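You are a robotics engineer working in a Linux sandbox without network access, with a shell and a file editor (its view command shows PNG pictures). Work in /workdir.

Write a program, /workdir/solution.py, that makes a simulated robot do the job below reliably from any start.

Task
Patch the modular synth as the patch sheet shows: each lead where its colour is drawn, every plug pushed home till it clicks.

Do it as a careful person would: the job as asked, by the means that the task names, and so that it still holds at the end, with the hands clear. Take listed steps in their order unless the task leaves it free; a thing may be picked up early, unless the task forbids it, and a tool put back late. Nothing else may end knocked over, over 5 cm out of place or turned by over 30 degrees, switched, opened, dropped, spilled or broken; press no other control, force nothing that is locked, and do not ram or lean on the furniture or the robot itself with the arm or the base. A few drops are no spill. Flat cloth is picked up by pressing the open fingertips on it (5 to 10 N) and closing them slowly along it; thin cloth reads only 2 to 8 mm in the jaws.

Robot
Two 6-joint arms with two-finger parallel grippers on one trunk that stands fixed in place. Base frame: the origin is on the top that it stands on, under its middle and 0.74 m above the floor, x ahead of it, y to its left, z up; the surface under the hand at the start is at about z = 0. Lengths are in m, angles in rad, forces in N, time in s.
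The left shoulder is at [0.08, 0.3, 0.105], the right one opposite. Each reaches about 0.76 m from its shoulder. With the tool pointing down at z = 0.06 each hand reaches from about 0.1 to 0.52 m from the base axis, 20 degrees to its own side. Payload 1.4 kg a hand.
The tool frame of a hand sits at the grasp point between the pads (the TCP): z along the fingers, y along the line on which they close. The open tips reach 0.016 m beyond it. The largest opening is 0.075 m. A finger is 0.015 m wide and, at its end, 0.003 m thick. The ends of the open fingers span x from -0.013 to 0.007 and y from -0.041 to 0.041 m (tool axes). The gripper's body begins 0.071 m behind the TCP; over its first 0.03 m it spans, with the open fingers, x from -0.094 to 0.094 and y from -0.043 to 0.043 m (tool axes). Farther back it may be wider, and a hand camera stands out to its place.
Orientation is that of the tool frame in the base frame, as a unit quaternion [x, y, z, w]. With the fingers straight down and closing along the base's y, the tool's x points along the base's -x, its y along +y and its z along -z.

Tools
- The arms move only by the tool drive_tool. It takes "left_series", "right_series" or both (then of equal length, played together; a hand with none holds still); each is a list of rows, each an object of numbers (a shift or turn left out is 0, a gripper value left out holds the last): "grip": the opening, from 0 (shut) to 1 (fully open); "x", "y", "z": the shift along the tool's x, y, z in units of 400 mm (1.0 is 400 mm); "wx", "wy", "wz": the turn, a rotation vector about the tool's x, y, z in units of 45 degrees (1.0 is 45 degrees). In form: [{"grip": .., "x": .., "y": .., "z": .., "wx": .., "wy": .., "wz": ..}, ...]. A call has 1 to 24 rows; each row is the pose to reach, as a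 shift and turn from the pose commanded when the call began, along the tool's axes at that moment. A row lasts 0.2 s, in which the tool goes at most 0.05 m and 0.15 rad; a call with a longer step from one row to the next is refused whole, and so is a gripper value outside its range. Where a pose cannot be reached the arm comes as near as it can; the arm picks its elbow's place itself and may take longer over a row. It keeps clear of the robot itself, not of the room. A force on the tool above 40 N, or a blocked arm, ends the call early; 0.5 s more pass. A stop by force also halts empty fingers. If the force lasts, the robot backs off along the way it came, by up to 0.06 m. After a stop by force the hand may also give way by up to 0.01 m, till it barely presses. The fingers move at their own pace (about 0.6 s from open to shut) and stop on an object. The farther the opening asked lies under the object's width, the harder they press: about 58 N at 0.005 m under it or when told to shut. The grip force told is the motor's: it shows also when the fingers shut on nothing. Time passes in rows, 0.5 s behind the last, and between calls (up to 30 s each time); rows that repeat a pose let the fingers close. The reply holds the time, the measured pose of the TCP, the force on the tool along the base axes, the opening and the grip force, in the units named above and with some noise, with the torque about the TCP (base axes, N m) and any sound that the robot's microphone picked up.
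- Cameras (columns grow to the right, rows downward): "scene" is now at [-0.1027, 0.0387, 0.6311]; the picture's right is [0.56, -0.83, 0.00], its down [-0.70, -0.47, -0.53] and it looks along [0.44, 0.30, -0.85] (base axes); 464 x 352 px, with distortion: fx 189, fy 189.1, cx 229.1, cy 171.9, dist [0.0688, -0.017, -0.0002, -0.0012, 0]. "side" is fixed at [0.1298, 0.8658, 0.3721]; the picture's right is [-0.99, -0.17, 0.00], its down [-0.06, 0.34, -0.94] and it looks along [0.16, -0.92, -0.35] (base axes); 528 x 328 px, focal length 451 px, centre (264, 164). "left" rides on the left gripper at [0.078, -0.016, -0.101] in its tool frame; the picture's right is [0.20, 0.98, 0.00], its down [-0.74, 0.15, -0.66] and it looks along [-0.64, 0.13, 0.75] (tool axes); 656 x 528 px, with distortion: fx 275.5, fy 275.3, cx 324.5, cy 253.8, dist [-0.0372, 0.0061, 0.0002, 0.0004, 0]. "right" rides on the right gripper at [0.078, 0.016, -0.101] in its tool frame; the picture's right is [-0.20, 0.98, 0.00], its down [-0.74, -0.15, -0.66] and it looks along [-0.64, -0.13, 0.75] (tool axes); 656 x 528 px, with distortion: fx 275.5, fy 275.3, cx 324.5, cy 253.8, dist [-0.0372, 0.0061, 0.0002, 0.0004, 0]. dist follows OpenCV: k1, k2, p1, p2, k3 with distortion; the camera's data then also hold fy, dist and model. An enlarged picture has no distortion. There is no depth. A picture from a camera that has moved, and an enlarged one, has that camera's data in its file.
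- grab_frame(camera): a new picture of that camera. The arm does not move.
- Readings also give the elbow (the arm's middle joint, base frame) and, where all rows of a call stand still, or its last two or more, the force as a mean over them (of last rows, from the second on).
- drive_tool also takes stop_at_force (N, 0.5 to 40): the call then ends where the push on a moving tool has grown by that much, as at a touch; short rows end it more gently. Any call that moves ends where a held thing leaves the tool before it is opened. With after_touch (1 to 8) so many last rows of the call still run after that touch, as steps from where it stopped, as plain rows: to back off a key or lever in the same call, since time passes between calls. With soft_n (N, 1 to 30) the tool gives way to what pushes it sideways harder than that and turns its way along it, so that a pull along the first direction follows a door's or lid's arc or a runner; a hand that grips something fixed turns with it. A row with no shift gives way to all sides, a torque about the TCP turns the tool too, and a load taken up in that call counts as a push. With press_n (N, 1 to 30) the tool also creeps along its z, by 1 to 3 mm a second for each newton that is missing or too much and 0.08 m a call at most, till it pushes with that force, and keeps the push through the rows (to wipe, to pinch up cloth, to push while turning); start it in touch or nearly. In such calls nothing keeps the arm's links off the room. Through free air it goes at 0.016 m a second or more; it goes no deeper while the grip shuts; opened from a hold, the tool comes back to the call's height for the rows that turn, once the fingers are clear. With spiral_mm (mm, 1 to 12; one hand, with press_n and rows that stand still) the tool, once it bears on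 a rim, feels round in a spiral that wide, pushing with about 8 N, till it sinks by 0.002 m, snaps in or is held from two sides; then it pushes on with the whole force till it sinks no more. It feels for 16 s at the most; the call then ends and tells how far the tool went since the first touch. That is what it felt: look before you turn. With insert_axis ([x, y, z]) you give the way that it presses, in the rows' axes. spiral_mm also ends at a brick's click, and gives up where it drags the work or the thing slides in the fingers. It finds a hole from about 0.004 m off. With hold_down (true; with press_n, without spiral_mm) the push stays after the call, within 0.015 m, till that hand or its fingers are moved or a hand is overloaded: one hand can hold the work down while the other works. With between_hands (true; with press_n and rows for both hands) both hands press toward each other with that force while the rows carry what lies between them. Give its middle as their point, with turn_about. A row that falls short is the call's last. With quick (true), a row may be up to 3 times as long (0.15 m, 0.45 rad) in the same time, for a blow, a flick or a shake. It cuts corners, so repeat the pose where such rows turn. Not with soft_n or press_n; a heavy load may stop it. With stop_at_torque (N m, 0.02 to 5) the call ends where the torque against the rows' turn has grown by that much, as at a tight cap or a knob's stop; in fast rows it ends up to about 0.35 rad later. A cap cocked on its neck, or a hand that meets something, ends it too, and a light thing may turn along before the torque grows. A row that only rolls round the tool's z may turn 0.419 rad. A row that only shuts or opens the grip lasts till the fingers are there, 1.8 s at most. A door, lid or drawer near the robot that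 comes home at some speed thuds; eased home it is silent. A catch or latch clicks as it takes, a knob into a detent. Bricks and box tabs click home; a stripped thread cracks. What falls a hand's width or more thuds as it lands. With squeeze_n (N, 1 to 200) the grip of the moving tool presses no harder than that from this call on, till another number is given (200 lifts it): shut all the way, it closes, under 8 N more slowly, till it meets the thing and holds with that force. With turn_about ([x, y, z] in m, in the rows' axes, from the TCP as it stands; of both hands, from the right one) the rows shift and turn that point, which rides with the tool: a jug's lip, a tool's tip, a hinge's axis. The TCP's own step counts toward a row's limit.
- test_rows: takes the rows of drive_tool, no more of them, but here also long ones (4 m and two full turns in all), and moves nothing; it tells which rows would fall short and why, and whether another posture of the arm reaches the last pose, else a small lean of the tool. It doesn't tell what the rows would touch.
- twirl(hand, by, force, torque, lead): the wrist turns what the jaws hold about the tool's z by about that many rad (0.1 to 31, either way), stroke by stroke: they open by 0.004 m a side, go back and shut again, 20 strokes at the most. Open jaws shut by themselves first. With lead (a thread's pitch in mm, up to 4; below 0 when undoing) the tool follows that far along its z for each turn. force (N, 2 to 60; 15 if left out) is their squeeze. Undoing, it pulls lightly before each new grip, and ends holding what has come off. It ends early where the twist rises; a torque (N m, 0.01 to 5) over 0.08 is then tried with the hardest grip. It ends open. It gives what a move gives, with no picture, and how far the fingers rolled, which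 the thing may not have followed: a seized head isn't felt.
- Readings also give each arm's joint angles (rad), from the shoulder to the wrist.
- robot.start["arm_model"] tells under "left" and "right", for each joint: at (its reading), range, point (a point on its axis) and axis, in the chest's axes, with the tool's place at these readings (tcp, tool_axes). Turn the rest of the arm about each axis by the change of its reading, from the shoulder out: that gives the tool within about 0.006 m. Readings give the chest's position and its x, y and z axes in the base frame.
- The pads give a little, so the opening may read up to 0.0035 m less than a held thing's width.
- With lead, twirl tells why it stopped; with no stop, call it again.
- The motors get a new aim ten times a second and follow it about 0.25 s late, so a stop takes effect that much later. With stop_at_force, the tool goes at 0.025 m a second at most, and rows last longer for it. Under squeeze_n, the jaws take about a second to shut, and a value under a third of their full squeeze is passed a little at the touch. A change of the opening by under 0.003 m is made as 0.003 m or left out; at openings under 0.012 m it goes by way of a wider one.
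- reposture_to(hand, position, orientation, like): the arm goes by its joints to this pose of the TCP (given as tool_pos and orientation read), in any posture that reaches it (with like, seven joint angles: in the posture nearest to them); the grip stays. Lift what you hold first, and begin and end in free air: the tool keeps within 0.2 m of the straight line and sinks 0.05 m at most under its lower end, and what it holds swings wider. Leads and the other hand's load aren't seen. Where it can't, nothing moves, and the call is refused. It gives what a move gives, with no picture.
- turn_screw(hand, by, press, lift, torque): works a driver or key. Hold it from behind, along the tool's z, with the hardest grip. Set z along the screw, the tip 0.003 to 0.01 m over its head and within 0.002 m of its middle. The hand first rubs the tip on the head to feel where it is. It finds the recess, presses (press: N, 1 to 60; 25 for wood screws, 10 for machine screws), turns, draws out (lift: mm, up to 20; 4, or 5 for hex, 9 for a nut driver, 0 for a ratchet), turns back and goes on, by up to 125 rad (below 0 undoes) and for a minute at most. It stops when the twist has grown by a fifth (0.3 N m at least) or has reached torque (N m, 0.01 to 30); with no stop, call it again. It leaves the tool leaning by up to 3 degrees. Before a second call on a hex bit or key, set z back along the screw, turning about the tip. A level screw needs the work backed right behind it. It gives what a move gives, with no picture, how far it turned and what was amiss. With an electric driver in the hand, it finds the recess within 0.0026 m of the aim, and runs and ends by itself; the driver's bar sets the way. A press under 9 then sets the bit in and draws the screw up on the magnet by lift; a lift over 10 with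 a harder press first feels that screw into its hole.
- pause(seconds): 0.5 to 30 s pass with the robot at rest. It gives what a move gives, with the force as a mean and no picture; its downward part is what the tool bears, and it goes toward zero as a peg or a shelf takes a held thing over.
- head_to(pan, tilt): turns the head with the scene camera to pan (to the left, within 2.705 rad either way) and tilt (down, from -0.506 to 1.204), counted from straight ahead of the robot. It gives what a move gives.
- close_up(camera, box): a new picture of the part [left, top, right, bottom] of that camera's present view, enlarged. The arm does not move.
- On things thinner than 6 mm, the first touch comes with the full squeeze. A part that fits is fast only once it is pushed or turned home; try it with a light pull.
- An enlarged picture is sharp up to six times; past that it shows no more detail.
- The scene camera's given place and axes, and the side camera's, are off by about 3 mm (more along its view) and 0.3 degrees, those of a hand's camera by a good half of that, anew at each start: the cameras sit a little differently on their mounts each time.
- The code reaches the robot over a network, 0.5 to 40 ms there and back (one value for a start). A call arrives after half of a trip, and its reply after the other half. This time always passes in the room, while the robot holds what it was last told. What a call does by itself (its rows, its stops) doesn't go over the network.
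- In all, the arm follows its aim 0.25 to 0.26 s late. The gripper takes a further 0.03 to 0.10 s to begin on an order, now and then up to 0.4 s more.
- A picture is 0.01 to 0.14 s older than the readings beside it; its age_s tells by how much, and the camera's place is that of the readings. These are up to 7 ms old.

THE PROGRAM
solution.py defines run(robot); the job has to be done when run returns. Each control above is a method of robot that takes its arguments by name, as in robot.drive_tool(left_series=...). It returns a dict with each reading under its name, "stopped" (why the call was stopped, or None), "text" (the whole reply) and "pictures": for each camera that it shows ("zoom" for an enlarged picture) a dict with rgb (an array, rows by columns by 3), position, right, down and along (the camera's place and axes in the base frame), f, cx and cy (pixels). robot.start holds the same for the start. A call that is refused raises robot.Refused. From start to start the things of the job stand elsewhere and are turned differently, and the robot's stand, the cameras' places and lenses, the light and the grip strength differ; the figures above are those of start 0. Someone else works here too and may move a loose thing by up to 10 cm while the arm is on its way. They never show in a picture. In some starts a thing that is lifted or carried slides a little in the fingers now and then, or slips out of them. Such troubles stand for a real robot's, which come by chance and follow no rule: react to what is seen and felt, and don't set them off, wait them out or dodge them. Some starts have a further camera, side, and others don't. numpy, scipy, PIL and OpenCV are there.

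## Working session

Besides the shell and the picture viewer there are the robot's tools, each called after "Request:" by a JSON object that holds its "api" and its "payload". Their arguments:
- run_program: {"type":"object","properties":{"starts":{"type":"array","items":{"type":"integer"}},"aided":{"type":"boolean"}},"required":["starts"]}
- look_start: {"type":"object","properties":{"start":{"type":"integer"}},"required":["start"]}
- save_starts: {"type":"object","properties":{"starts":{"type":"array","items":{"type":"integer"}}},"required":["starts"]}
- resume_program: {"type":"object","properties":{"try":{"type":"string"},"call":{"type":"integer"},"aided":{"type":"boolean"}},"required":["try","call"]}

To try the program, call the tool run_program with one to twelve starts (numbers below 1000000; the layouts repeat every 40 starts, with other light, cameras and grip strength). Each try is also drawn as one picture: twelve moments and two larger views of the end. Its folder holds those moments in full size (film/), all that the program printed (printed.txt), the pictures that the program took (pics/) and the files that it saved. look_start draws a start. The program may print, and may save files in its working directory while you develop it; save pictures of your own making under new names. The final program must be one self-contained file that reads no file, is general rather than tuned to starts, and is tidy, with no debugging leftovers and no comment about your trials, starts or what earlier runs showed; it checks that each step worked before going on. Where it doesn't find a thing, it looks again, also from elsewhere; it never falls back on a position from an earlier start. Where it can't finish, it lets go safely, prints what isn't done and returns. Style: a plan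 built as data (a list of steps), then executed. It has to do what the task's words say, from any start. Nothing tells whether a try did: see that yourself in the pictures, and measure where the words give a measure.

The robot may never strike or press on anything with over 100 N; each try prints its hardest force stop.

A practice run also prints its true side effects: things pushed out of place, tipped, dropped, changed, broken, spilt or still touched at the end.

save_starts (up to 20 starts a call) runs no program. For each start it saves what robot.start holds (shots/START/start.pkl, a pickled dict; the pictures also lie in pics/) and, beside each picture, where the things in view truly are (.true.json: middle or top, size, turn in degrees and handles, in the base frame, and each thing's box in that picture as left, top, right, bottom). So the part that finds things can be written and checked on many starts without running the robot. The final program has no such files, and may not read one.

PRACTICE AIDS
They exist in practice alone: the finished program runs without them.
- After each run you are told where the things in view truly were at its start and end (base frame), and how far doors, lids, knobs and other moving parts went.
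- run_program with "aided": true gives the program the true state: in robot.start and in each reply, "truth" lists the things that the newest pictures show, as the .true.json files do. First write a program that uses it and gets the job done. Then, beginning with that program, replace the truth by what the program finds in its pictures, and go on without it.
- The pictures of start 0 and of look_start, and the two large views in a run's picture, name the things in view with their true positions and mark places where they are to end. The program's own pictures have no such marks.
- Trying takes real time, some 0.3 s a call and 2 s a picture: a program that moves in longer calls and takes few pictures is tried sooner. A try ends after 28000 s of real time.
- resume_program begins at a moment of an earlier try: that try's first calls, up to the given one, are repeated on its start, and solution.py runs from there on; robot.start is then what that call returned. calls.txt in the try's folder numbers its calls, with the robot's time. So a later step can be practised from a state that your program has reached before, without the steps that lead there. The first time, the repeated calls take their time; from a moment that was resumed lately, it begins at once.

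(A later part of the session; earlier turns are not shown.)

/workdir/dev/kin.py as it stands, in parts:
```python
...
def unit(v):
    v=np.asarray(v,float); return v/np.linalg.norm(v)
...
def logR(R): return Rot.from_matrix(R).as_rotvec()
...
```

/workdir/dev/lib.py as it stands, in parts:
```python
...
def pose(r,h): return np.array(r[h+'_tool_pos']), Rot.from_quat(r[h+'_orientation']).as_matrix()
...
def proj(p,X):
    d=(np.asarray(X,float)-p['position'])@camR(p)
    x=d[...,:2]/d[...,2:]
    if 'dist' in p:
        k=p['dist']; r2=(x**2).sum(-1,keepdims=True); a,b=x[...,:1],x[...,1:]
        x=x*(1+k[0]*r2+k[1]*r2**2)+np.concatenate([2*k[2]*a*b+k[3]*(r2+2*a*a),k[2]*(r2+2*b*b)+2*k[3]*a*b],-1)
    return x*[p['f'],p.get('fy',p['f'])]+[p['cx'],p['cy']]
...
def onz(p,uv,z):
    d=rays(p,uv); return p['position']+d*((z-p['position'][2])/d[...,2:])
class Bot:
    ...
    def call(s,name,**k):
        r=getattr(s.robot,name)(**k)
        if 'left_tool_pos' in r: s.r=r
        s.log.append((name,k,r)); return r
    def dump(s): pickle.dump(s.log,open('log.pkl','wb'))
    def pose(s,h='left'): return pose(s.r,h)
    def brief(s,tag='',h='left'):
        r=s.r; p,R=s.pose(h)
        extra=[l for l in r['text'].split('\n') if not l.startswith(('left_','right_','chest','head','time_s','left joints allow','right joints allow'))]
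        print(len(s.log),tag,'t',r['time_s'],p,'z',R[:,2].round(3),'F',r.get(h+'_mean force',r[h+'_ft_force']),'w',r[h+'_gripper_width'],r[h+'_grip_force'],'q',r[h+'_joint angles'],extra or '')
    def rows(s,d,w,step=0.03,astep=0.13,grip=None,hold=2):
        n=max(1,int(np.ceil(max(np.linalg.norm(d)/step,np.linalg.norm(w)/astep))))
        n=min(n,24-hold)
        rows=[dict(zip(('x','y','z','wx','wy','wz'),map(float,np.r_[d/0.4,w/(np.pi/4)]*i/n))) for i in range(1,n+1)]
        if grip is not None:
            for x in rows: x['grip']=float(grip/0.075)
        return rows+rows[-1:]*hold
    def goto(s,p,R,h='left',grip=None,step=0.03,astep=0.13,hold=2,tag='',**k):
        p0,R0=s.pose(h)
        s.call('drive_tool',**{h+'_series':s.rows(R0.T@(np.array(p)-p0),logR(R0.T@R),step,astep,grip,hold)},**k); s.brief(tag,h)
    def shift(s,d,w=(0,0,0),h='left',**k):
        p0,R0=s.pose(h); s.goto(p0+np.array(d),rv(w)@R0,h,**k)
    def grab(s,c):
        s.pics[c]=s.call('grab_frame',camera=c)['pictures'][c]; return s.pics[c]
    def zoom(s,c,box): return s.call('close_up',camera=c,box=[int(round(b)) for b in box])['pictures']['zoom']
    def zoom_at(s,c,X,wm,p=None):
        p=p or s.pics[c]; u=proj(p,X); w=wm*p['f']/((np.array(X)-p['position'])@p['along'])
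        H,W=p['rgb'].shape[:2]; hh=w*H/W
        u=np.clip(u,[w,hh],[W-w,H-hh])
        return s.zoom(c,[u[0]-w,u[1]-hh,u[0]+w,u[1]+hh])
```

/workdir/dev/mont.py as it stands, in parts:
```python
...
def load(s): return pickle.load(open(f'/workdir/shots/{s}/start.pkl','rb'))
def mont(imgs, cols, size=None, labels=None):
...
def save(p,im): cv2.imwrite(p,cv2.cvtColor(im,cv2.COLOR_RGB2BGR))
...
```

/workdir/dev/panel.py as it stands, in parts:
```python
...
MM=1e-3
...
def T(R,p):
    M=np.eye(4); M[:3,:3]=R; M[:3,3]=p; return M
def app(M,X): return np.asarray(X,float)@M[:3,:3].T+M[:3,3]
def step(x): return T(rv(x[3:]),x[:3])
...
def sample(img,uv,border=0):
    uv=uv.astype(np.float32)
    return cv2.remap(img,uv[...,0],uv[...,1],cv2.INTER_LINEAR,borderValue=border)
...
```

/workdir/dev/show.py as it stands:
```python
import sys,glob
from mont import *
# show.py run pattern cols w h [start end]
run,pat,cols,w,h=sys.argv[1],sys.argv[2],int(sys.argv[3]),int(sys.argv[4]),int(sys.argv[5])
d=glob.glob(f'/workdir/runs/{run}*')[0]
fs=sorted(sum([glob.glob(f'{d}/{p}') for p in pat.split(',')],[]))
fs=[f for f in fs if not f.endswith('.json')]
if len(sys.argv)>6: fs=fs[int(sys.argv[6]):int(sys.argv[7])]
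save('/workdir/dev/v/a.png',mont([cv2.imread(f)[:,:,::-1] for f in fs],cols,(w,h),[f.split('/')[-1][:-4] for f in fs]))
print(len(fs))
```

View /workdir/dev/v/a.png

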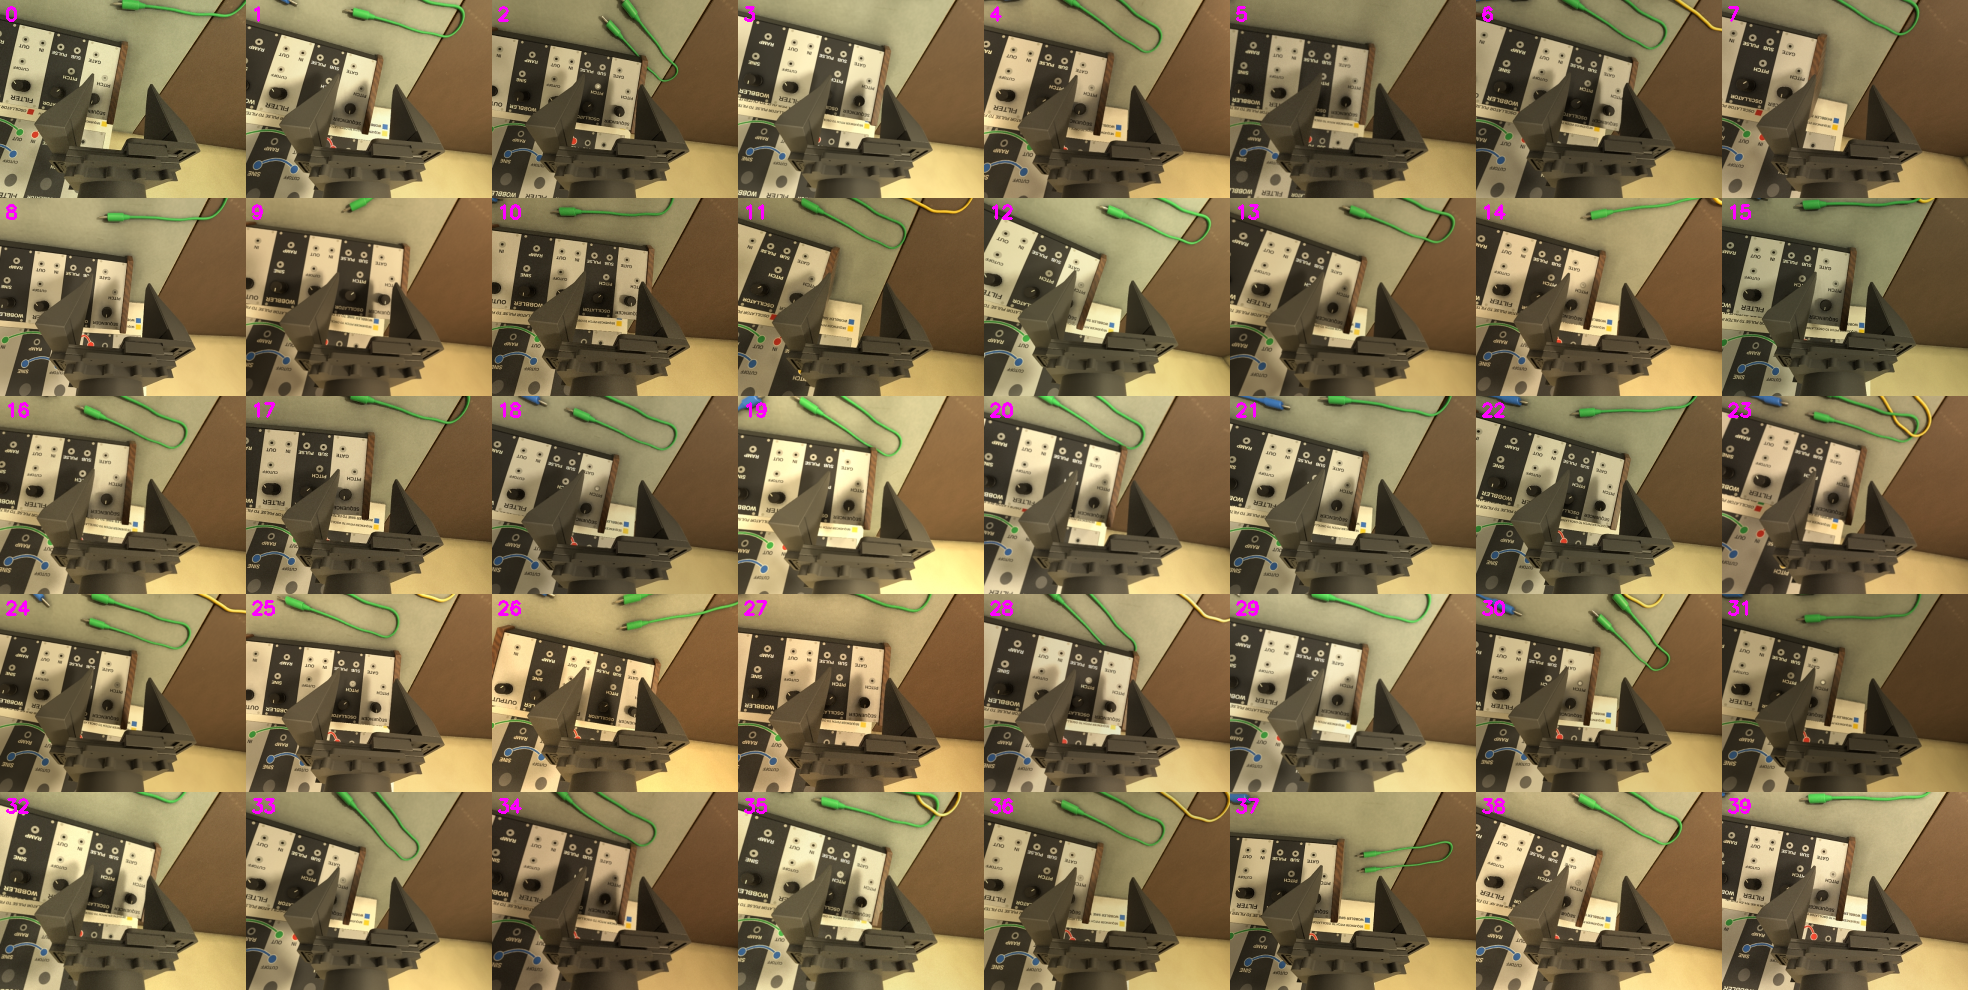

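```bash
cd /workdir/dev; cat > plug.py <<'EOF'
from panel import *
def balanced(rgb):
    f=rgb.astype(np.float32)+4
    g=f[::4,::4].reshape(-1,3); l=np.log(g/g[:,1:2]); 
    c=np.array([0.03,0,-0.35])
    for r in (0.3,0.2,0.15):
        m=(np.linalg.norm(l-c,axis=1)<r)&(g[:,1]>35)&(g.max(1)<250)
        if m.sum()>30: c=np.median(l[m],0)
    return f/np.exp(c).astype(np.float32)
def tint(p,colour):
    f=balanced(p['rgb']); r,g,b=cv2.split(cv2.GaussianBlur(f,(0,0),0.7)); top=np.maximum(np.maximum(r,g),b)+12
    if colour=='red': s=(r-np.maximum(g,b))/top/0.68
    elif colour=='green': s=(g-np.maximum(r,b))/top/0.52
    elif colour=='blue': s=(b-np.maximum(r,g*0.9))/top/0.6
    else: s=(g-b-2*np.maximum(0,0.7*r-g)-2*np.maximum(0,g-r))/top/0.5
    return np.clip(s,0,1.2)
def ring(z,r,n=48):
    a=np.arange(n)*2*np.pi/n; return np.c_[r*np.cos(a),r*np.sin(a),np.full(n,z)]*MM
BODY=np.vstack([ring(0,5.2),ring(-0.8,5.95),ring(-25.2,5.95),ring(-26,5.2)])
TAPER=np.vstack([ring(-26,4.1),ring(-36,2.6)])
PIN=np.vstack([ring(0,1.75),ring(12.5,1.75),ring(14,0.6)])
def frame(p,z):
    z=unit(z); x=unit(np.cross([0.3,0.9,0.2] if abs(z[1])<0.8 else [1,0,0],z)); return T(np.c_[x,np.cross(z,x),z],p)
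def outline(p,M,n=140):
    parts=[]
    for P in (BODY,TAPER):
        uv=proj(p,app(M,P)).astype(np.float32); i=cv2.convexHull(uv,returnPoints=False)[:,0]; parts.append((P[i],uv[i]))
    X=[];N=[];K=[]
    gap=cv2.arcLength(parts[0][1],True)/n
    for k,(P,uv) in enumerate(parts):
        e=np.roll(uv,-1,0)-uv; L=np.linalg.norm(e,axis=1); c=np.r_[0,np.cumsum(L)]
        s=np.arange(0,c[-1]-1e-3,gap); j=np.searchsorted(c,s,side='right')-1
        x=P[j]+(np.roll(P,-1,0)-P)[j]*((s-c[j])/L[j])[:,None]
        nr=np.c_[e[j,1],-e[j,0]]/L[j,None]; q=proj(p,app(M,x))
        keep=np.array([cv2.pointPolygonTest(parts[1-k][1],tuple(map(float,a)),True)<-gap for a in q])&(x[:,2]>-35*MM)
        X.append(x[keep]);N.append(nr[keep])
    return np.vstack(X),np.vstack(N)
def fit_plug(p,score,M,spans=(4,3,2,1.2,0.8,0.6),prior=None,dbg=False):
    rgb=cv2.GaussianBlur(p['rgb'].astype(np.float32),(0,0),0.7)
    for span in spans:
        X,N=outline(p,M); px=p['f']*MM/((M[:3,3]-p['position'])@p['along'])
        half=max(span*px,2.5); t=np.linspace(-half,half,41); dt=t[1]-t[0]
        q=proj(p,app(M,X)); line=q[:,None]+N[:,None]*t[None,:,None]
        s=sample(score,line,np.nan); ok=~np.isnan(s).any(1); s=np.clip(np.nan_to_num(s),0,1)
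        k=max(1,int(round(max(1.5,0.3*px)/dt))); sp=np.pad(s,((0,0),(k,k)),mode='edge'); drop=sp[:,:-2*k]-sp[:,2*k:]
        i=(ndi.gaussian_filter1d(drop,k/2,axis=1)*np.exp(-0.5*(t/half)**2)).argmax(1); r=np.arange(len(i))
        ok&=(drop[r,i]>0.25)&(i>0)&(i<40)
        g=(np.gradient(sample(rgb,line),axis=1)**2).sum(2)*(abs(t[None]-t[i][:,None])<=max(2,0.25*px))
        off=(g**2@t)/((g**2).sum(1)+1e-9)
        hit=q+N*off[:,None]
        def f(M_):
            e=((proj(p,app(M_,X))-hit)*N).sum(1)/px
            return np.r_[e,prior(M_)] if prior else e
        for it in range(5):
            e=f(M); J=np.stack([(f(M@step(np.eye(6)[k]*1e-5))-e)/1e-5 for k in range(5)],1)
            w=np.ones(len(e)); w[:len(X)]=ok/(1+(e[:len(X)]/(0.3*span))**2)**2
            M=M@step(np.r_[-np.linalg.solve(J.T@(J*w[:,None])+np.diag([3e3]*3+[3]*2),J.T@(w*e)),0])
    e=f(M)[:len(X)]; good=ok&(abs(e)<0.3)
    if dbg: return M,good,hit,e
    return M,good.mean()
def draw_plug(im,p,M,col=(255,0,255)):
    for P in (BODY,TAPER,PIN):
        cv2.polylines(im,[(cv2.convexHull(proj(p,app(M,P)).astype(np.float32))*16).astype(np.int32)],True,col,1,cv2.LINE_AA,4)
EOF
cat > c5.py <<'EOF'
from plug import *; from pics import *; from mont import *
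ims=[]
for nm,front,rear in [('004',(268,72),(450,80)),('010',(315,305),(358,165)),('015',(305,275),(345,170)),('019',(315,265),(355,190))]:
    p=pic(6,nm); 
    a,b=onz(p,np.array([front,rear],float),0.006)
    M=frame(a,a-b); sc=tint(p,'green')
    M,good,hit,e=fit_plug(p,sc,M,spans=(5,4,3,2,1.2,0.8,0.6,0.6),dbg=True)
    print(nm,app(M,[0,0,-0.011]),M[:3,2],good.mean(),e[good].std(),np.median(sc[sc>0.4]))
    im=p['rgb'].copy(); draw_plug(im,p,M)
    for h,g in zip(hit,good): cv2.circle(im,(int(round(h[0])),int(round(h[1]))),1,(255,255,255) if g else (255,0,0),-1)
    ims.append(im)
save('v/a.png',mont(ims,2,(984,792)))
EOF
python3 c5.py
```

```text
004 [0.2815 0.2766 0.0046] [ 0.1312 -0.9847 -0.1144] 0.8838709677419355 0.10906573500553425 0.79434013
010 [0.325  0.2804 0.0019] [ 0.1313 -0.9899  0.0541] 1.0 0.07061272994668055 0.8292572
015 [ 0.324   0.2772 -0.0001] [ 0.1513 -0.9885  0.0074] 1.0 0.06138593169540657 0.8226403
019 [0.3252 0.2777 0.0002] [ 0.153  -0.9882 -0.0022] 1.0 0.05914070498864904 0.8139714
```

View /workdir/dev/v/a.png

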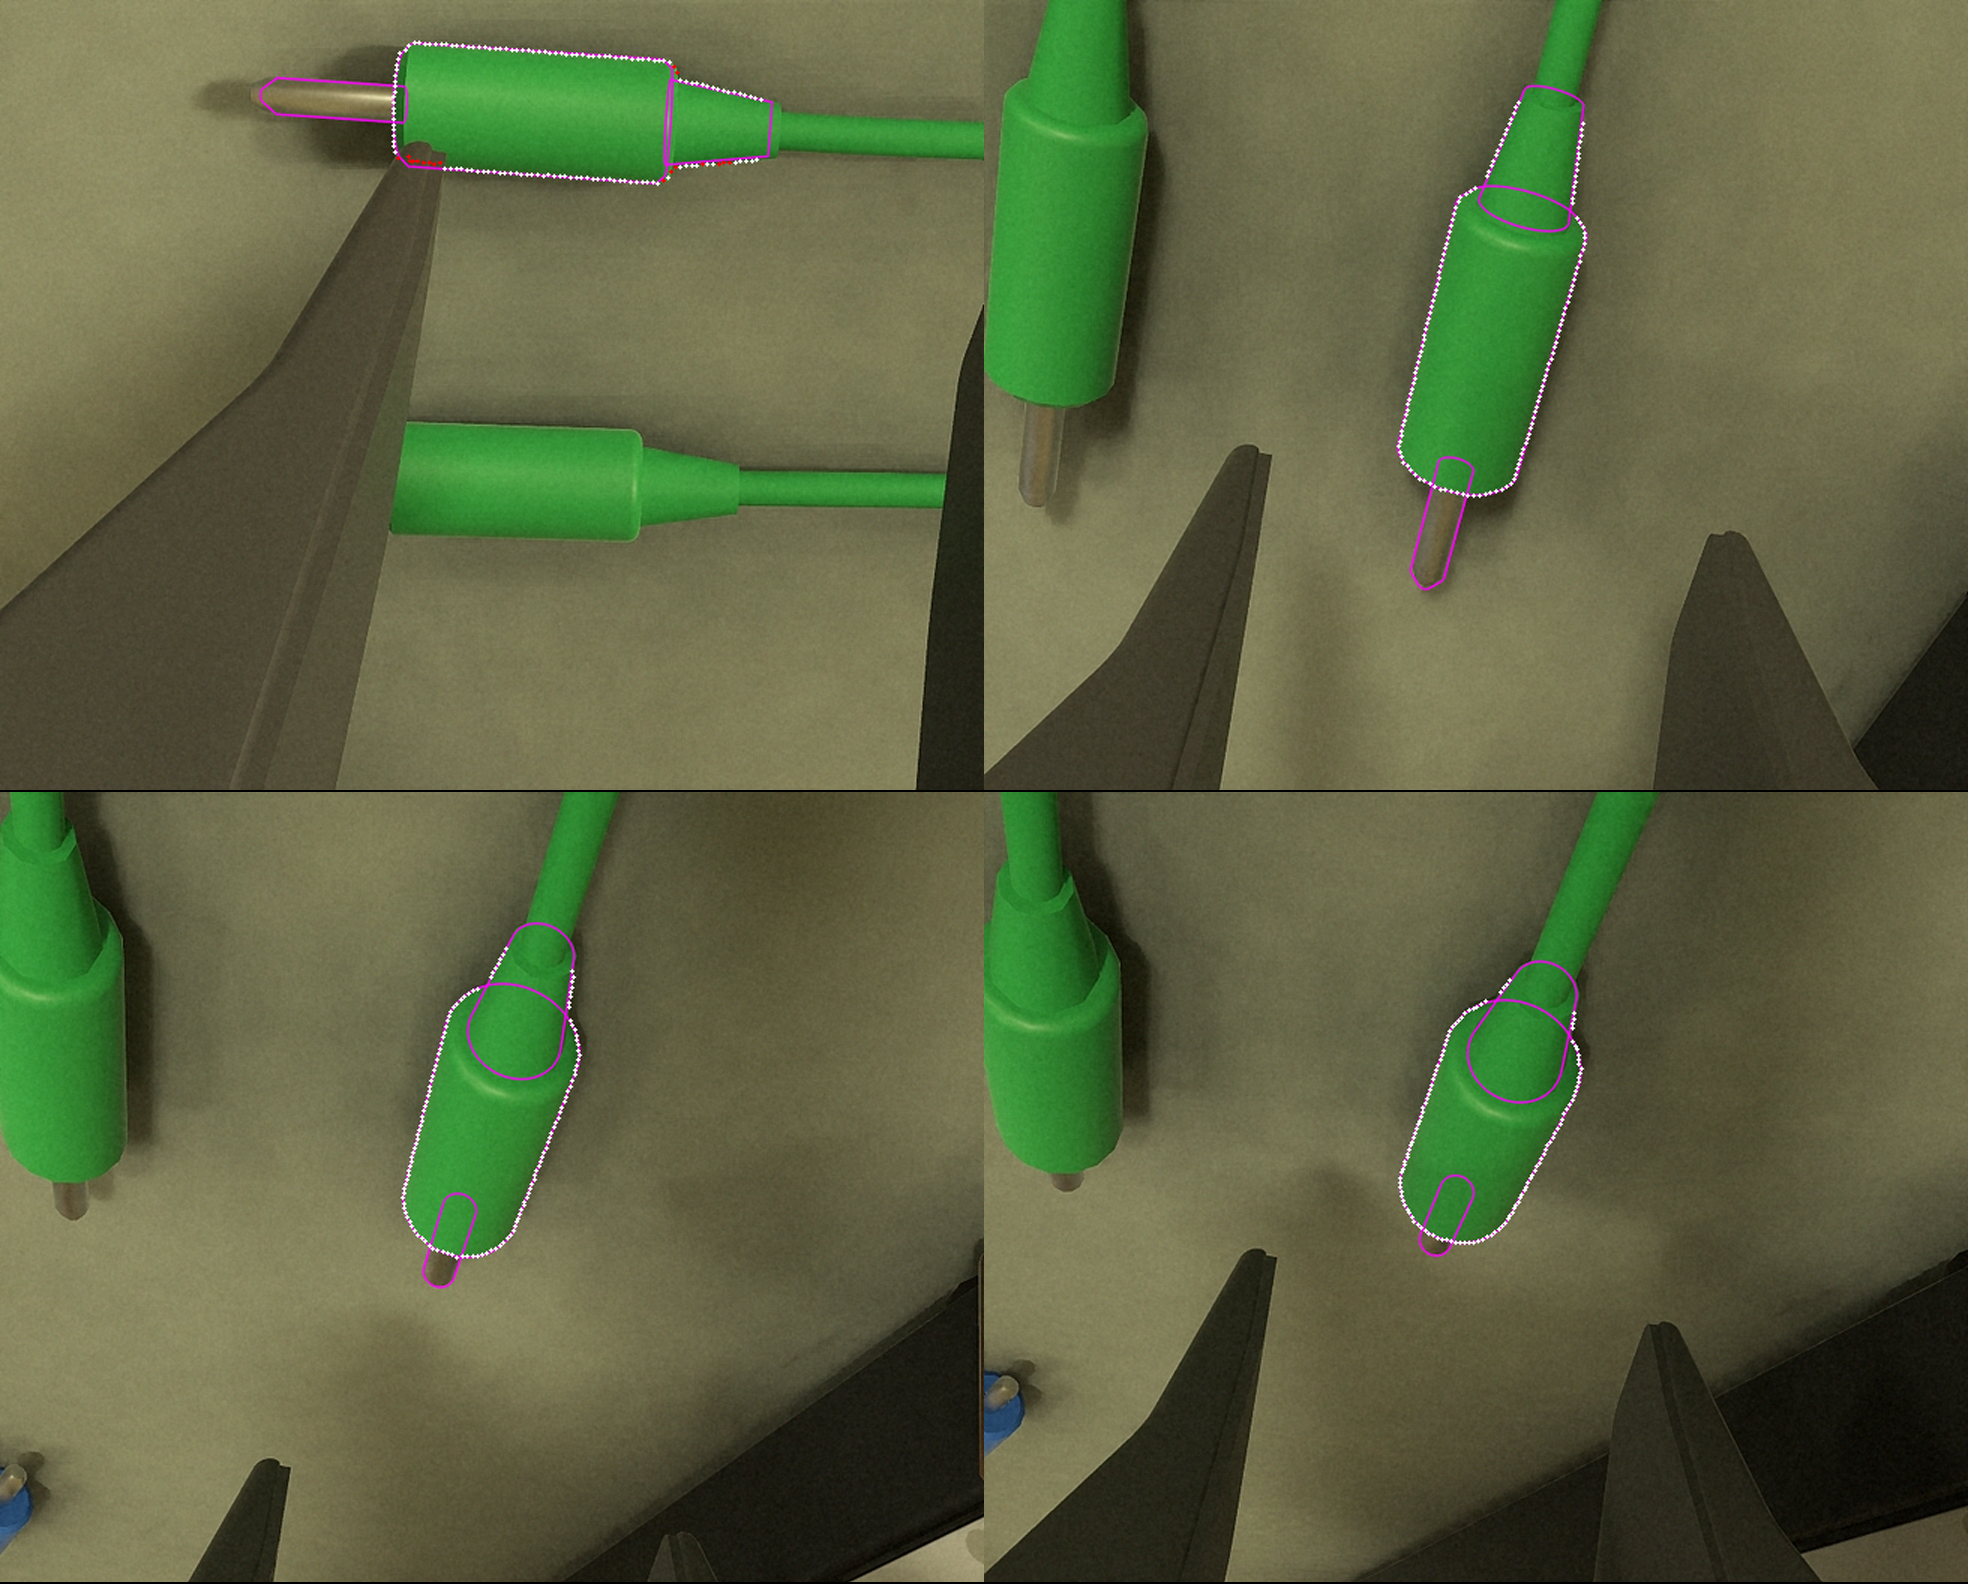

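```bash
cd /workdir; cat > solution.py <<'EOF'
import sys; sys.path.insert(0,'/workdir/dev')
from plug import *
def gr(p,th):
    p=unit([p[0],p[1],0]); th=np.radians(th); ez=np.array([0,0,1.])
    z=p*np.sin(th)-ez*np.cos(th); x=-(p*np.cos(th)+ez*np.sin(th))
    return np.c_[x,np.cross(z,x),z]
G=np.array([0.002,0,0.012])
def run(robot):
    b=Bot(robot)
    def look(side=True):
        b.grab('left'); b.zoom('left',[255,150,395,263])
        if side: b.zoom_at('side',b.pose()[0]+[0,0,0.02],0.09,robot.start['pictures']['side'])
    b.goto([0.34,0.29,0.15],DOWN)
    p=unit([0.15,-0.99,0]); C=np.array([0.325,0.279,0.002])-0.005*p
    b.goto(C+[0,0,0.08],gr(p,0))
    R=gr(p,38)
    for h in (0.045,0.025,0.02): b.goto(C+[0,0,h]-R@G,R,grip=0.03)
    M=frame(C+0.015*p,p); b.grab('left'); z=b.zoom_at('left',C,0.04)
    M,g=fit_plug(z,tint(z,'green'),M,spans=(6,5,4,3,2,1.2,0.8,0.6)); C=app(M,[0,0,-0.016]); print(C,g,M[:3,2])
    b.goto(C+[0,0,0.006]-R@G,R,step=0.01)
    b.goto(C+[0,0,-0.003]-R@G,R,step=0.005)
    look(False)
    b.shift([0,0,0],grip=0,squeeze_n=15,hold=5)
    look(False)
    b.shift([0,0,0.05],step=0.015)
    look(False)
    R=gr([1,0,0],0)
    b.goto([0.26,0.2,0.07],gr([1,-1,0],0))
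    b.goto([0.26,0.19,0.07],gr([0.3,-1,0],-43))
    look()
    b.dump()
EOF
```

```text
(no output)
```

Request:
{"api": "run_program", "payload": {"starts": [0]}}

```text
start 0: the program ran to its end; ended at 21 s after 22 calls; force stops 0; side effects: modular green lead b is still touched; picture: runs/007_start0/film.png
truly, at the start (base frame, m): yellow synth lead middle [0.24, 0.356, 0.004]; yellow patch plug middle [0.201, 0.257, 0.006], turned -11.0 degrees; yellow patch plug middle [0.237, 0.252, 0.006], turned -9.0 degrees; red synth lead middle [0.263, -0.039, 0.009]; red patch plug middle [0.219, 0.056, 0.006], turned -7.0 degrees; red patch plug middle [0.256, 0.067, 0.006], turned -173.0 degrees; blue synth lead middle [0.252, 0.047, 0.003]; blue patch plug middle [0.249, 0.153, 0.006], turned 6.0 degrees; blue patch plug middle [0.287, 0.147, 0.006], turned 69.0 degrees; green synth lead middle [0.288, 0.379, 0.003]; green patch plug middle [0.287, 0.274, 0.006], turned -172.0 degrees; green patch plug middle [0.325, 0.279, 0.006], turned 15.0 degrees; sequencer knob middle [0.446, 0.255, 0.103], turned to 141.3 degrees (shut 0.0, open 270.0); oscillator knob middle [0.448, 0.199, 0.103], turned to 0.0 degrees (shut 0.0, open 270.0); black piano key middle [0.448, -0.27, 0.014], turned -89.0 degrees; black piano key middle [0.443, -0.229, 0.014], turned -90.0 degrees
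truly, at the end (base frame, m): yellow synth lead middle [0.221, 0.334, 0.028]; yellow patch plug middle [0.189, 0.247, 0.006], turned 165.0 degrees; yellow patch plug middle [0.223, 0.229, 0.006], turned -179.0 degrees; red synth lead middle [0.263, -0.039, 0.009]; red patch plug middle [0.219, 0.056, 0.006], turned -7.0 degrees; red patch plug middle [0.256, 0.067, 0.006], turned -173.0 degrees; blue synth lead middle [0.252, 0.047, 0.003]; blue patch plug middle [0.249, 0.153, 0.006], turned 6.0 degrees; blue patch plug middle [0.287, 0.147, 0.006], turned 69.0 degrees; green synth lead middle [0.24, 0.293, 0.062]; green patch plug middle [0.273, 0.232, 0.006], turned -138.0 degrees; green patch plug middle [0.251, 0.196, 0.046], turned -76.0 degrees; black piano key middle [0.448, -0.27, 0.014], turned -89.0 degrees; black piano key middle [0.443, -0.229, 0.014], turned -90.0 degrees; white piano key middle [0.309, -0.264, 0.008], turned -91.0 degrees; black piano key middle [0.446, -0.188, 0.014], turned -89.0 degrees
truly, parts that move: sequencer knob turns from 0 (shut) to 270 (open) degrees: 141.3 at the start, 141.3 to 141.3 on the way, 141.3 at the end; oscillator knob turns from 0 (shut) to 270 (open) degrees: 0 at the start, 0 to 0 on the way, 0 at the end
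1  t 1.6 [0.3493 0.2898 0.1452] z [ 0.012 -0.016 -1.   ] F [2.19, 0.26, 1.11] w 0.075 0.0 q [0.023, 0.227, 0.0, 1.491, 1.412, 1.555, 0.023] 
2  t 4.7 [0.3114 0.2848 0.0857] z [-0.042  0.009 -0.999] F [2.1, 0.17, 1.01] w 0.075 0.1 q [0.22, 0.03, 0.0, 1.957, 1.199, 1.569, -1.176] 
3  t 6.8 [0.3254 0.2903 0.0655] z [ 0.104 -0.593 -0.798] F [0.33, -0.41, 1.28] w 0.0306 0.0 q [-0.209, -0.01, 0.0, 2.103, 1.075, 0.927, -1.665] 
4  t 7.8 [0.3218 0.2896 0.0369] z [ 0.082 -0.61  -0.788] F [0.24, -0.67, 0.97] w 0.0306 0.1 q [-0.22, 0.047, 0.0, 2.171, 0.99, 0.911, -1.672] 
5  t 8.9 [0.3267 0.2904 0.0351] z [ 0.101 -0.606 -0.789] F [-0.07, -0.15, 1.21] w 0.0306 0.1 q [-0.22, 0.047, 0.0, 2.178, 0.958, 0.909, -1.67] 
[0.3241 0.2812 0.0006] 1.0 [ 0.1536 -0.9881 -0.0028]
8  t 10.4 [0.3228 0.2888 0.016 ] z [ 0.092 -0.61  -0.787] F [-0.33, 0.28, 0.93] w 0.0306 0.1 q [-0.218, 0.08, 0.0, 2.229, 0.887, 0.908, -1.653] 
9  t 11.7 [0.3242 0.2882 0.0142] z [ 0.097 -0.608 -0.788] F [-0.68, 4.92, 8.76] w 0.0306 0.1 q [-0.215, 0.086, 0.0, 2.231, 0.871, 0.908, -1.637] 
12  t 15.0 [0.3203 0.287  0.0138] z [ 0.089 -0.614 -0.784] F [-1.87, 4.24, 10.9] w 0.0104 23.5 q [-0.215, 0.086, 0.0, 2.234, 0.88, 0.904, -1.62] 
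15  t 16.7 [0.3191 0.2866 0.0407] z [ 0.081 -0.616 -0.784] F [-0.01, 0.37, -1.54] w 0.0104 23.6 q [-0.215, 0.038, 0.0, 2.164, 1.004, 0.904, -1.62] 
18  t 19.1 [0.2621 0.1978 0.0781] z [ 0.03  -0.021 -0.999] F [-1.51, 1.35, -1.06] w 0.0104 23.5 q [0.52, -0.031, 0.0, 2.039, 1.096, 1.567, -0.284] 
19  t 21.2 [0.2586 0.1922 0.0679] z [-0.201  0.543 -0.815] F [-2.5, 3.2, -0.6] w 0.0104 23.4 q [0.752, 0.494, 0.0, 1.712, 1.503, 1.834, -0.339] ['left hand out of reach, approached as far as the arm can: row 8 (row 8: joint 4 at its end (1 is at the shoulder); short by 0.002 m and 0.14 rad)']
```

```bash
cd /workdir/dev; python3 show.py 007 'pics/*left*,pics/*zoom*' 4 492 396 3 20
```

```text
9
```

View /workdir/dev/v/a.png

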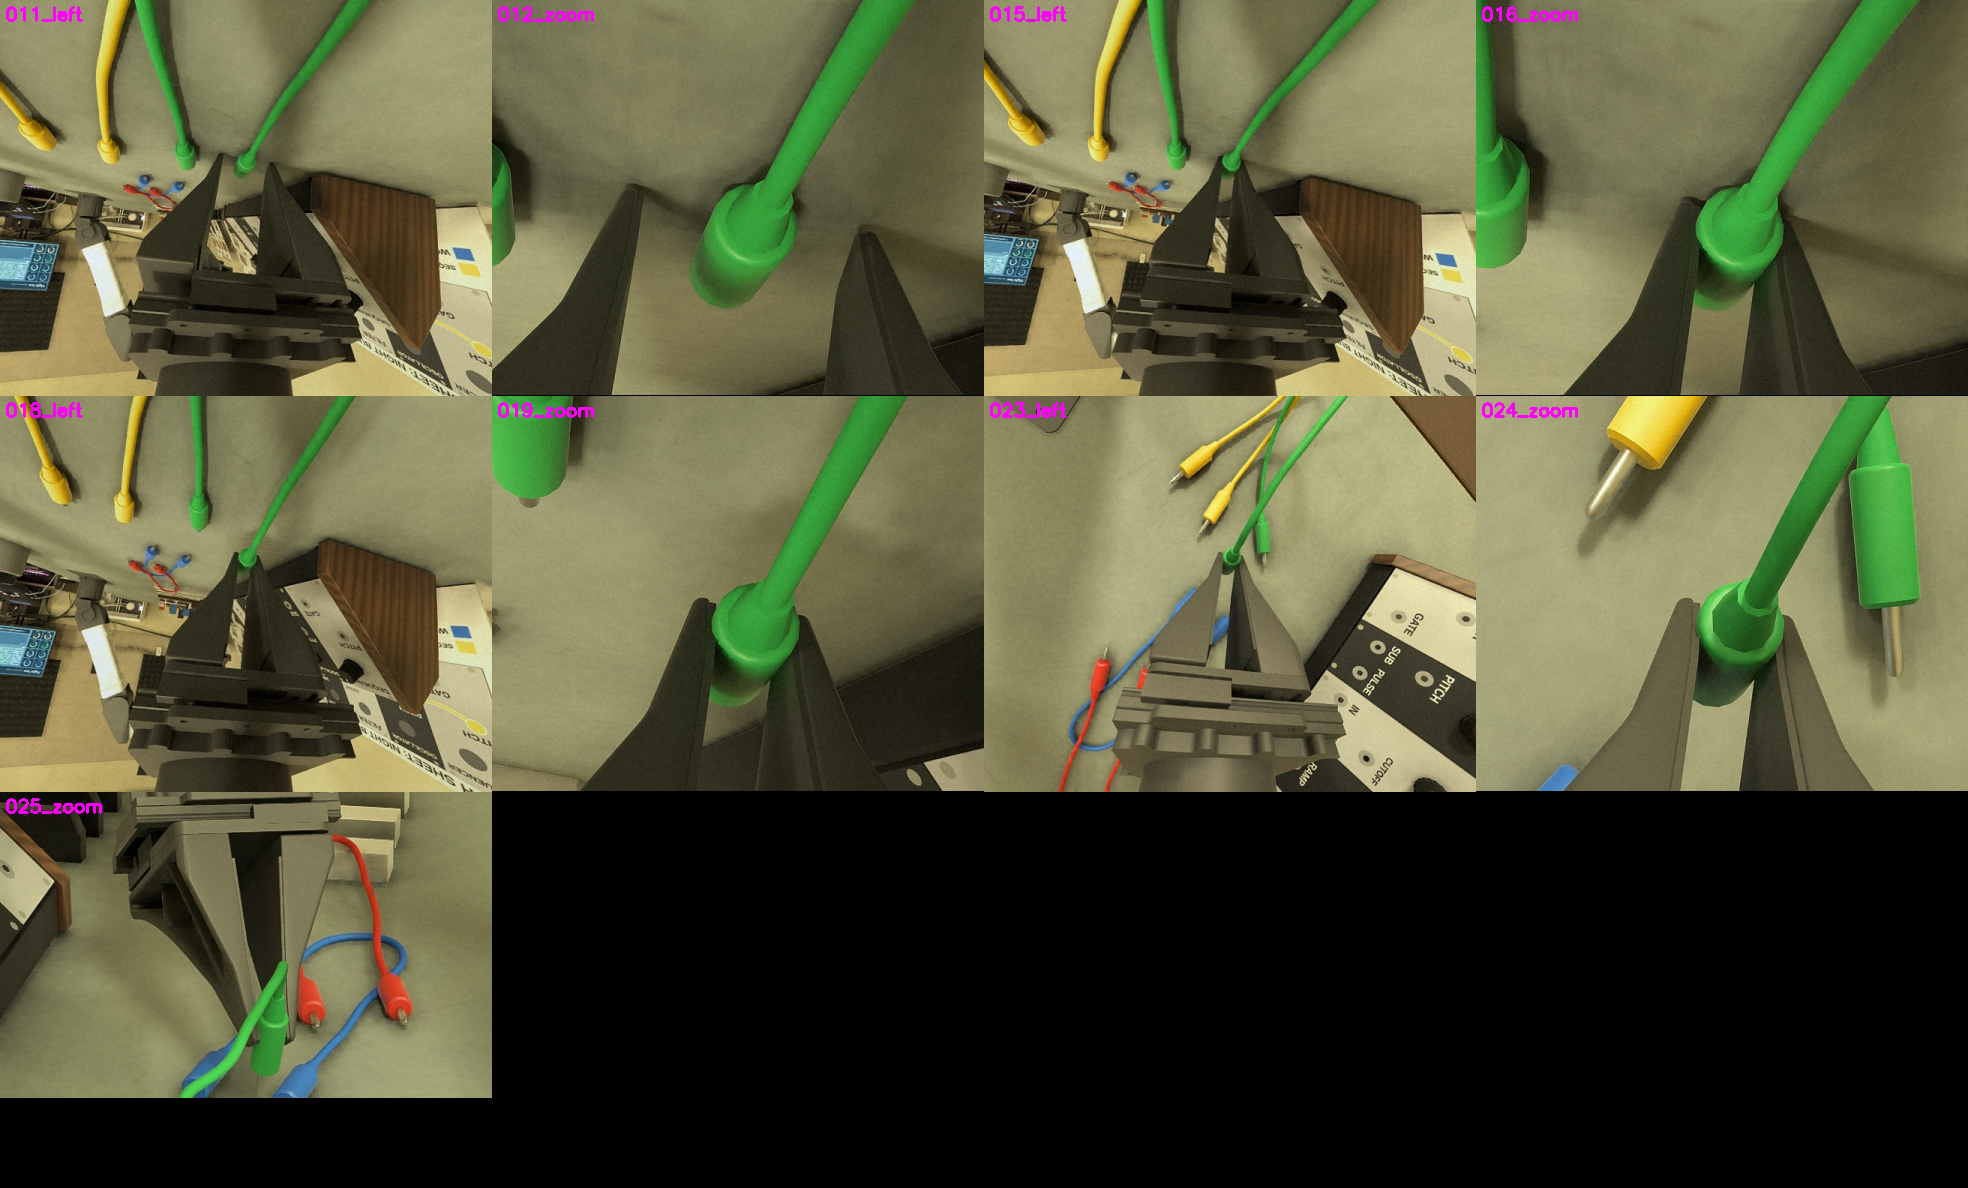

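```bash
cd /workdir; cat >> dev/plug.py <<'EOF'
def gr(p,th):
    p=unit([p[0],p[1],0]); th=np.radians(th); ez=np.array([0,0,1.])
    z=p*np.sin(th)-ez*np.cos(th); x=-(p*np.cos(th)+ez*np.sin(th))
    return np.c_[x,np.cross(z,x),z]
def az(d): return np.array([np.cos(np.radians(d)),np.sin(np.radians(d)),0])
G=np.array([0.002,0,0.012])
def held(z,Tt,colour,alphas=np.arange(-100,101,6),dbg=False):
    "plug pose in the tool frame"
    sc=tint(z,colour); s1=np.clip(sc/0.6,0,1); best=[]
    pts=np.array([(x,y,zz) for zz in np.arange(-24,0,3.) for x,y in ((0,0),(4,0),(-4,0),(0,4),(0,-4))]+[(0,0,-29),(0,0,-33)])*MM
    out=np.array([(x,0,zz) for zz in (-22,-12,-3) for x in ()]+[(0,0,0)])*MM
    small=cv2.resize(s1,None,fx=0.25,fy=0.25,interpolation=cv2.INTER_AREA)-0.5
    for a in alphas:
        d=np.array([np.sin(np.radians(a)),0,np.cos(np.radians(a))])
        for s in np.arange(4,28,2.):
          for k in (-6,-4,-2,0,2,4,6):
           for y in (-0.001,0.001):
            M=Tt@frame(G+[0,y,0]+d*s*MM+np.cross(d,[0,1,0])*k*MM,d); m=np.zeros(small.shape,np.uint8)
            for P in (BODY[::4],TAPER[::4]): cv2.fillConvexPoly(m,cv2.convexHull((proj(z,app(M,P))*4).astype(np.int32)),1,8,4)
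            best.append((float((small*m).sum()),a,s,k,M))
    best.sort(key=lambda t:-t[0]); res=[]
    Ti=np.linalg.inv(Tt)
    prior=lambda M:np.array([(Ti@M)[1,2]/0.03*0.3])
    seen=[]
    for c in best:
        if all(abs(c[1]-a)>10 for a in seen):
            seen.append(c[1]); M,g=fit_plug(z,sc,c[4],spans=(3,2,1.2,0.8,0.6,0.6),prior=prior); res.append((g,M))
            if len(seen)==3: break
    g,M=max(res,key=lambda t:t[0]); H=Ti@M
    print('held: fit',round(g,2),[round(r[0],2) for r in res],'alpha',np.degrees(np.arctan2(H[0,2],H[2,2])).round(1),'yaw',np.degrees(H[1,2]).round(1),'shoulder',(H[:3,3]*1000).round(1),'tip',(app(H,[0,0,0.014])*1000).round(1))
    return H
def toolT(r,h='left'):
    p,R=pose(r,h); return T(R,p)
EOF
cat > solution.py <<'EOF'
import sys; sys.path.insert(0,'/workdir/dev')
from plug import *
from mont import load
def run(robot):
    b=Bot(robot); st=load(0)
    def look(side=True):
        z=b.zoom('left',[250,135,400,256]); H=held(z,toolT(b.r),'green')
        if side: b.zoom_at('scene',b.pose()[0]+[0,0,0.02],0.13,b.pics['scene'])
        return H
    b.grab('scene')
    H=look(False); tip=app(H,[0,0,0.014])
    X=np.array([0.32,0.24,0]); p=az(-108)
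    b.goto(X+[0,0,0.07],gr(p,0))
    R=gr(p,-44)
    for h in (0.03,0.012,0.004): b.goto(X+[0,0,h]-R@tip,R)
    look()
    b.shift([0,0,-0.025],step=0.004,stop_at_force=6)
    H=look()
    g=app(toolT(b.r),G)
    for k in range(3):
        ax=b.pose()[1][:,1]
        sg=np.sign(logR(gr(p,0)@gr(p,-44).T)@ax)
        b.call('drive_tool',left_series=b.rows(np.zeros(3),np.array([0,sg*np.radians(17),0]),astep=0.05),turn_about=list(G)); b.brief('vault')
        look()
    b.shift([0,0,0.03]); look()
    b.dump()
EOF
```

```text
(no output)
```

Request:
{"api": "resume_program", "payload": {"try": "runs/007_start0", "call": 15}}

```text
start 0: the program ran to its end; ended at 44 s after 23 calls; force stops 0; side effects: modular green lead b is still touched; picture: runs/008_start0/film.png
truly, at the start (base frame, m): yellow synth lead middle [0.24, 0.356, 0.004]; yellow patch plug middle [0.201, 0.257, 0.006], turned -11.0 degrees; yellow patch plug middle [0.237, 0.252, 0.006], turned -9.0 degrees; red synth lead middle [0.263, -0.039, 0.009]; red patch plug middle [0.219, 0.056, 0.006], turned -7.0 degrees; red patch plug middle [0.256, 0.067, 0.006], turned -173.0 degrees; blue synth lead middle [0.252, 0.047, 0.003]; blue patch plug middle [0.249, 0.153, 0.006], turned 6.0 degrees; blue patch plug middle [0.287, 0.147, 0.006], turned 69.0 degrees; green synth lead middle [0.288, 0.379, 0.003]; green patch plug middle [0.287, 0.274, 0.006], turned -172.0 degrees; green patch plug middle [0.325, 0.279, 0.006], turned 15.0 degrees; sequencer knob middle [0.446, 0.255, 0.103], turned to 141.3 degrees (shut 0.0, open 270.0); oscillator knob middle [0.448, 0.199, 0.103], turned to 0.0 degrees (shut 0.0, open 270.0); black piano key middle [0.448, -0.27, 0.014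], turned -89.0 degrees; black piano key middle [0.443, -0.229, 0.014], turned -90.0 degrees
truly, at the end (base frame, m): yellow synth lead middle [0.285, 0.331, 0.003]; yellow patch plug middle [0.203, 0.266, 0.006], turned -30.0 degrees; yellow patch plug middle [0.229, 0.242, 0.006], turned -39.0 degrees; red synth lead middle [0.263, -0.039, 0.009]; red patch plug middle [0.219, 0.056, 0.006], turned -7.0 degrees; red patch plug middle [0.256, 0.067, 0.006], turned -173.0 degrees; blue synth lead middle [0.252, 0.047, 0.003]; blue patch plug middle [0.249, 0.153, 0.006], turned 6.0 degrees; blue patch plug middle [0.287, 0.147, 0.006], turned 69.0 degrees; green synth lead middle [0.333, 0.327, 0.026]; green patch plug middle [0.274, 0.237, 0.006], turned 158.0 degrees; green patch plug middle [0.317, 0.235, 0.054], turned -126.0 degrees; black piano key middle [0.448, -0.27, 0.014], turned -89.0 degrees; sequencer knob middle [0.446, 0.255, 0.103], turned to 141.3 degrees (shut 0.0, open 270.0); black piano key middle [0.443, -0.229, 0.014], turned -90.0 degrees; oscillator knob middle [0.448, 0.199, 0.103], turned to 0.0 degrees (shut 0.0, open 270.0)
truly, parts that move: sequencer knob turns from 0 (shut) to 270 (open) degrees: 141.3 at the start, 141.3 to 141.3 on the way, 141.3 at the end; oscillator knob turns from 0 (shut) to 270 (open) degrees: 0 at the start, 0 to 0 on the way, 0 at the end
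held: fit 0.6 [np.float64(0.6), np.float64(0.59), np.float64(0.6)] alpha -51.1 yaw 0.0 shoulder [-11.1  -0.4  25.2] tip [-22.   -0.3  34. ]
3  t 20.7 [0.3221 0.2368 0.0784] z [ 0.027 -0.027 -0.999] F [-1.39, 1.12, -1.37] w 0.0104 23.5 q [0.391, -0.026, 0.0, 2.035, 1.096, 1.557, -1.511] 
4  t 23.0 [0.3173 0.2343 0.0694] z [ 0.204  0.659 -0.724] F [-1.14, 2.28, -0.2] w 0.0104 23.7 q [0.766, 0.337, 0.0, 2.0, 1.208, 2.234, -0.974] 
5  t 24.1 [0.3196 0.233  0.0597] z [ 0.203  0.668 -0.716] F [0.1, 0.35, 1.05] w 0.0104 23.6 q [0.768, 0.375, 0.0, 2.0, 1.183, 2.243, -0.969] 
6  t 25.2 [0.3187 0.2328 0.0438] z [ 0.215  0.666 -0.715] F [0.64, 0.3, 0.62] w 0.0104 23.6 q [0.773, 0.401, 0.0, 2.039, 1.112, 2.248, -0.967] 
held: fit 0.68 [np.float64(0.67), np.float64(0.56), np.float64(0.68)] alpha -32.9 yaw 3.2 shoulder [-9.4  2.1 35.2] tip [-17.    2.8  47. ]
9  t 28.6 [0.319  0.2332 0.0419] z [ 0.237  0.681 -0.692] F [0.8, 0.6, -1.2] w 0.0104 23.7 q [0.784, 0.415, 0.0, 2.051, 1.101, 2.278, -0.969] ["stopped in row 6 (left hand): the force on the tool changed by as much as was asked; the commanded pose now lies on the row's line, as far along as the tool got"]
held: fit 0.73 [np.float64(0.41), np.float64(0.55), np.float64(0.73)] alpha -33.0 yaw 3.5 shoulder [-8.7  2.2 34.7] tip [-16.3   3.1  46.4]
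12 vault t 32.4 [0.3179 0.234  0.0442] z [ 0.146  0.471 -0.87 ] F [1.23, -2.47, -0.37] w 0.0104 23.7 q [0.686, 0.23, 0.0, 2.087, 1.033, 2.046, -1.162] 
held: fit 0.71 [np.float64(0.71), np.float64(0.57), np.float64(0.68)] alpha -33.4 yaw 3.0 shoulder [-10.1   2.1  36.6] tip [-17.9   2.9  48.3]
15 vault t 36.0 [0.3185 0.2379 0.0459] z [ 0.059  0.207 -0.977] F [1.68, -1.63, 0.06] w 0.0104 24.1 q [0.529, 0.087, 0.0, 2.112, 0.998, 1.78, -1.36] 
held: fit 0.7 [np.float64(0.7), np.float64(0.56), np.float64(0.38)] alpha -33.2 yaw 3.2 shoulder [-9.   2.  35.4] tip [-16.6   2.8  47.1]
18 vault t 39.8 [0.3201 0.2406 0.0414] z [-0.037 -0.078 -0.996] F [0.89, -0.99, -0.91] w 0.0104 24.1 q [0.333, 0.038, 0.0, 2.112, 1.0, 1.484, -1.559] 
held: fit 0.63 [np.float64(0.57), np.float64(0.63), np.float64(0.41)] alpha -32.8 yaw 4.4 shoulder [-6.5  1.8 31.6] tip [-14.    2.9  43.3]
21  t 42.6 [0.3194 0.2413 0.069 ] z [-0.031 -0.084 -0.996] F [0.08, -0.33, -1.36] w 0.0104 23.7 q [0.333, -0.002, 0.0, 2.039, 1.107, 1.482, -1.56] 
held: fit 0.57 [np.float64(0.57), np.float64(0.57), np.float64(0.46)] alpha -34.1 yaw 4.1 shoulder [-6.8  1.7 31. ] tip [-14.6   2.7  42.6]
```

```bash
cd /workdir/dev; python3 show.py 008 'pics/*zoom*' 4 492 396 
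```

```text
13
```

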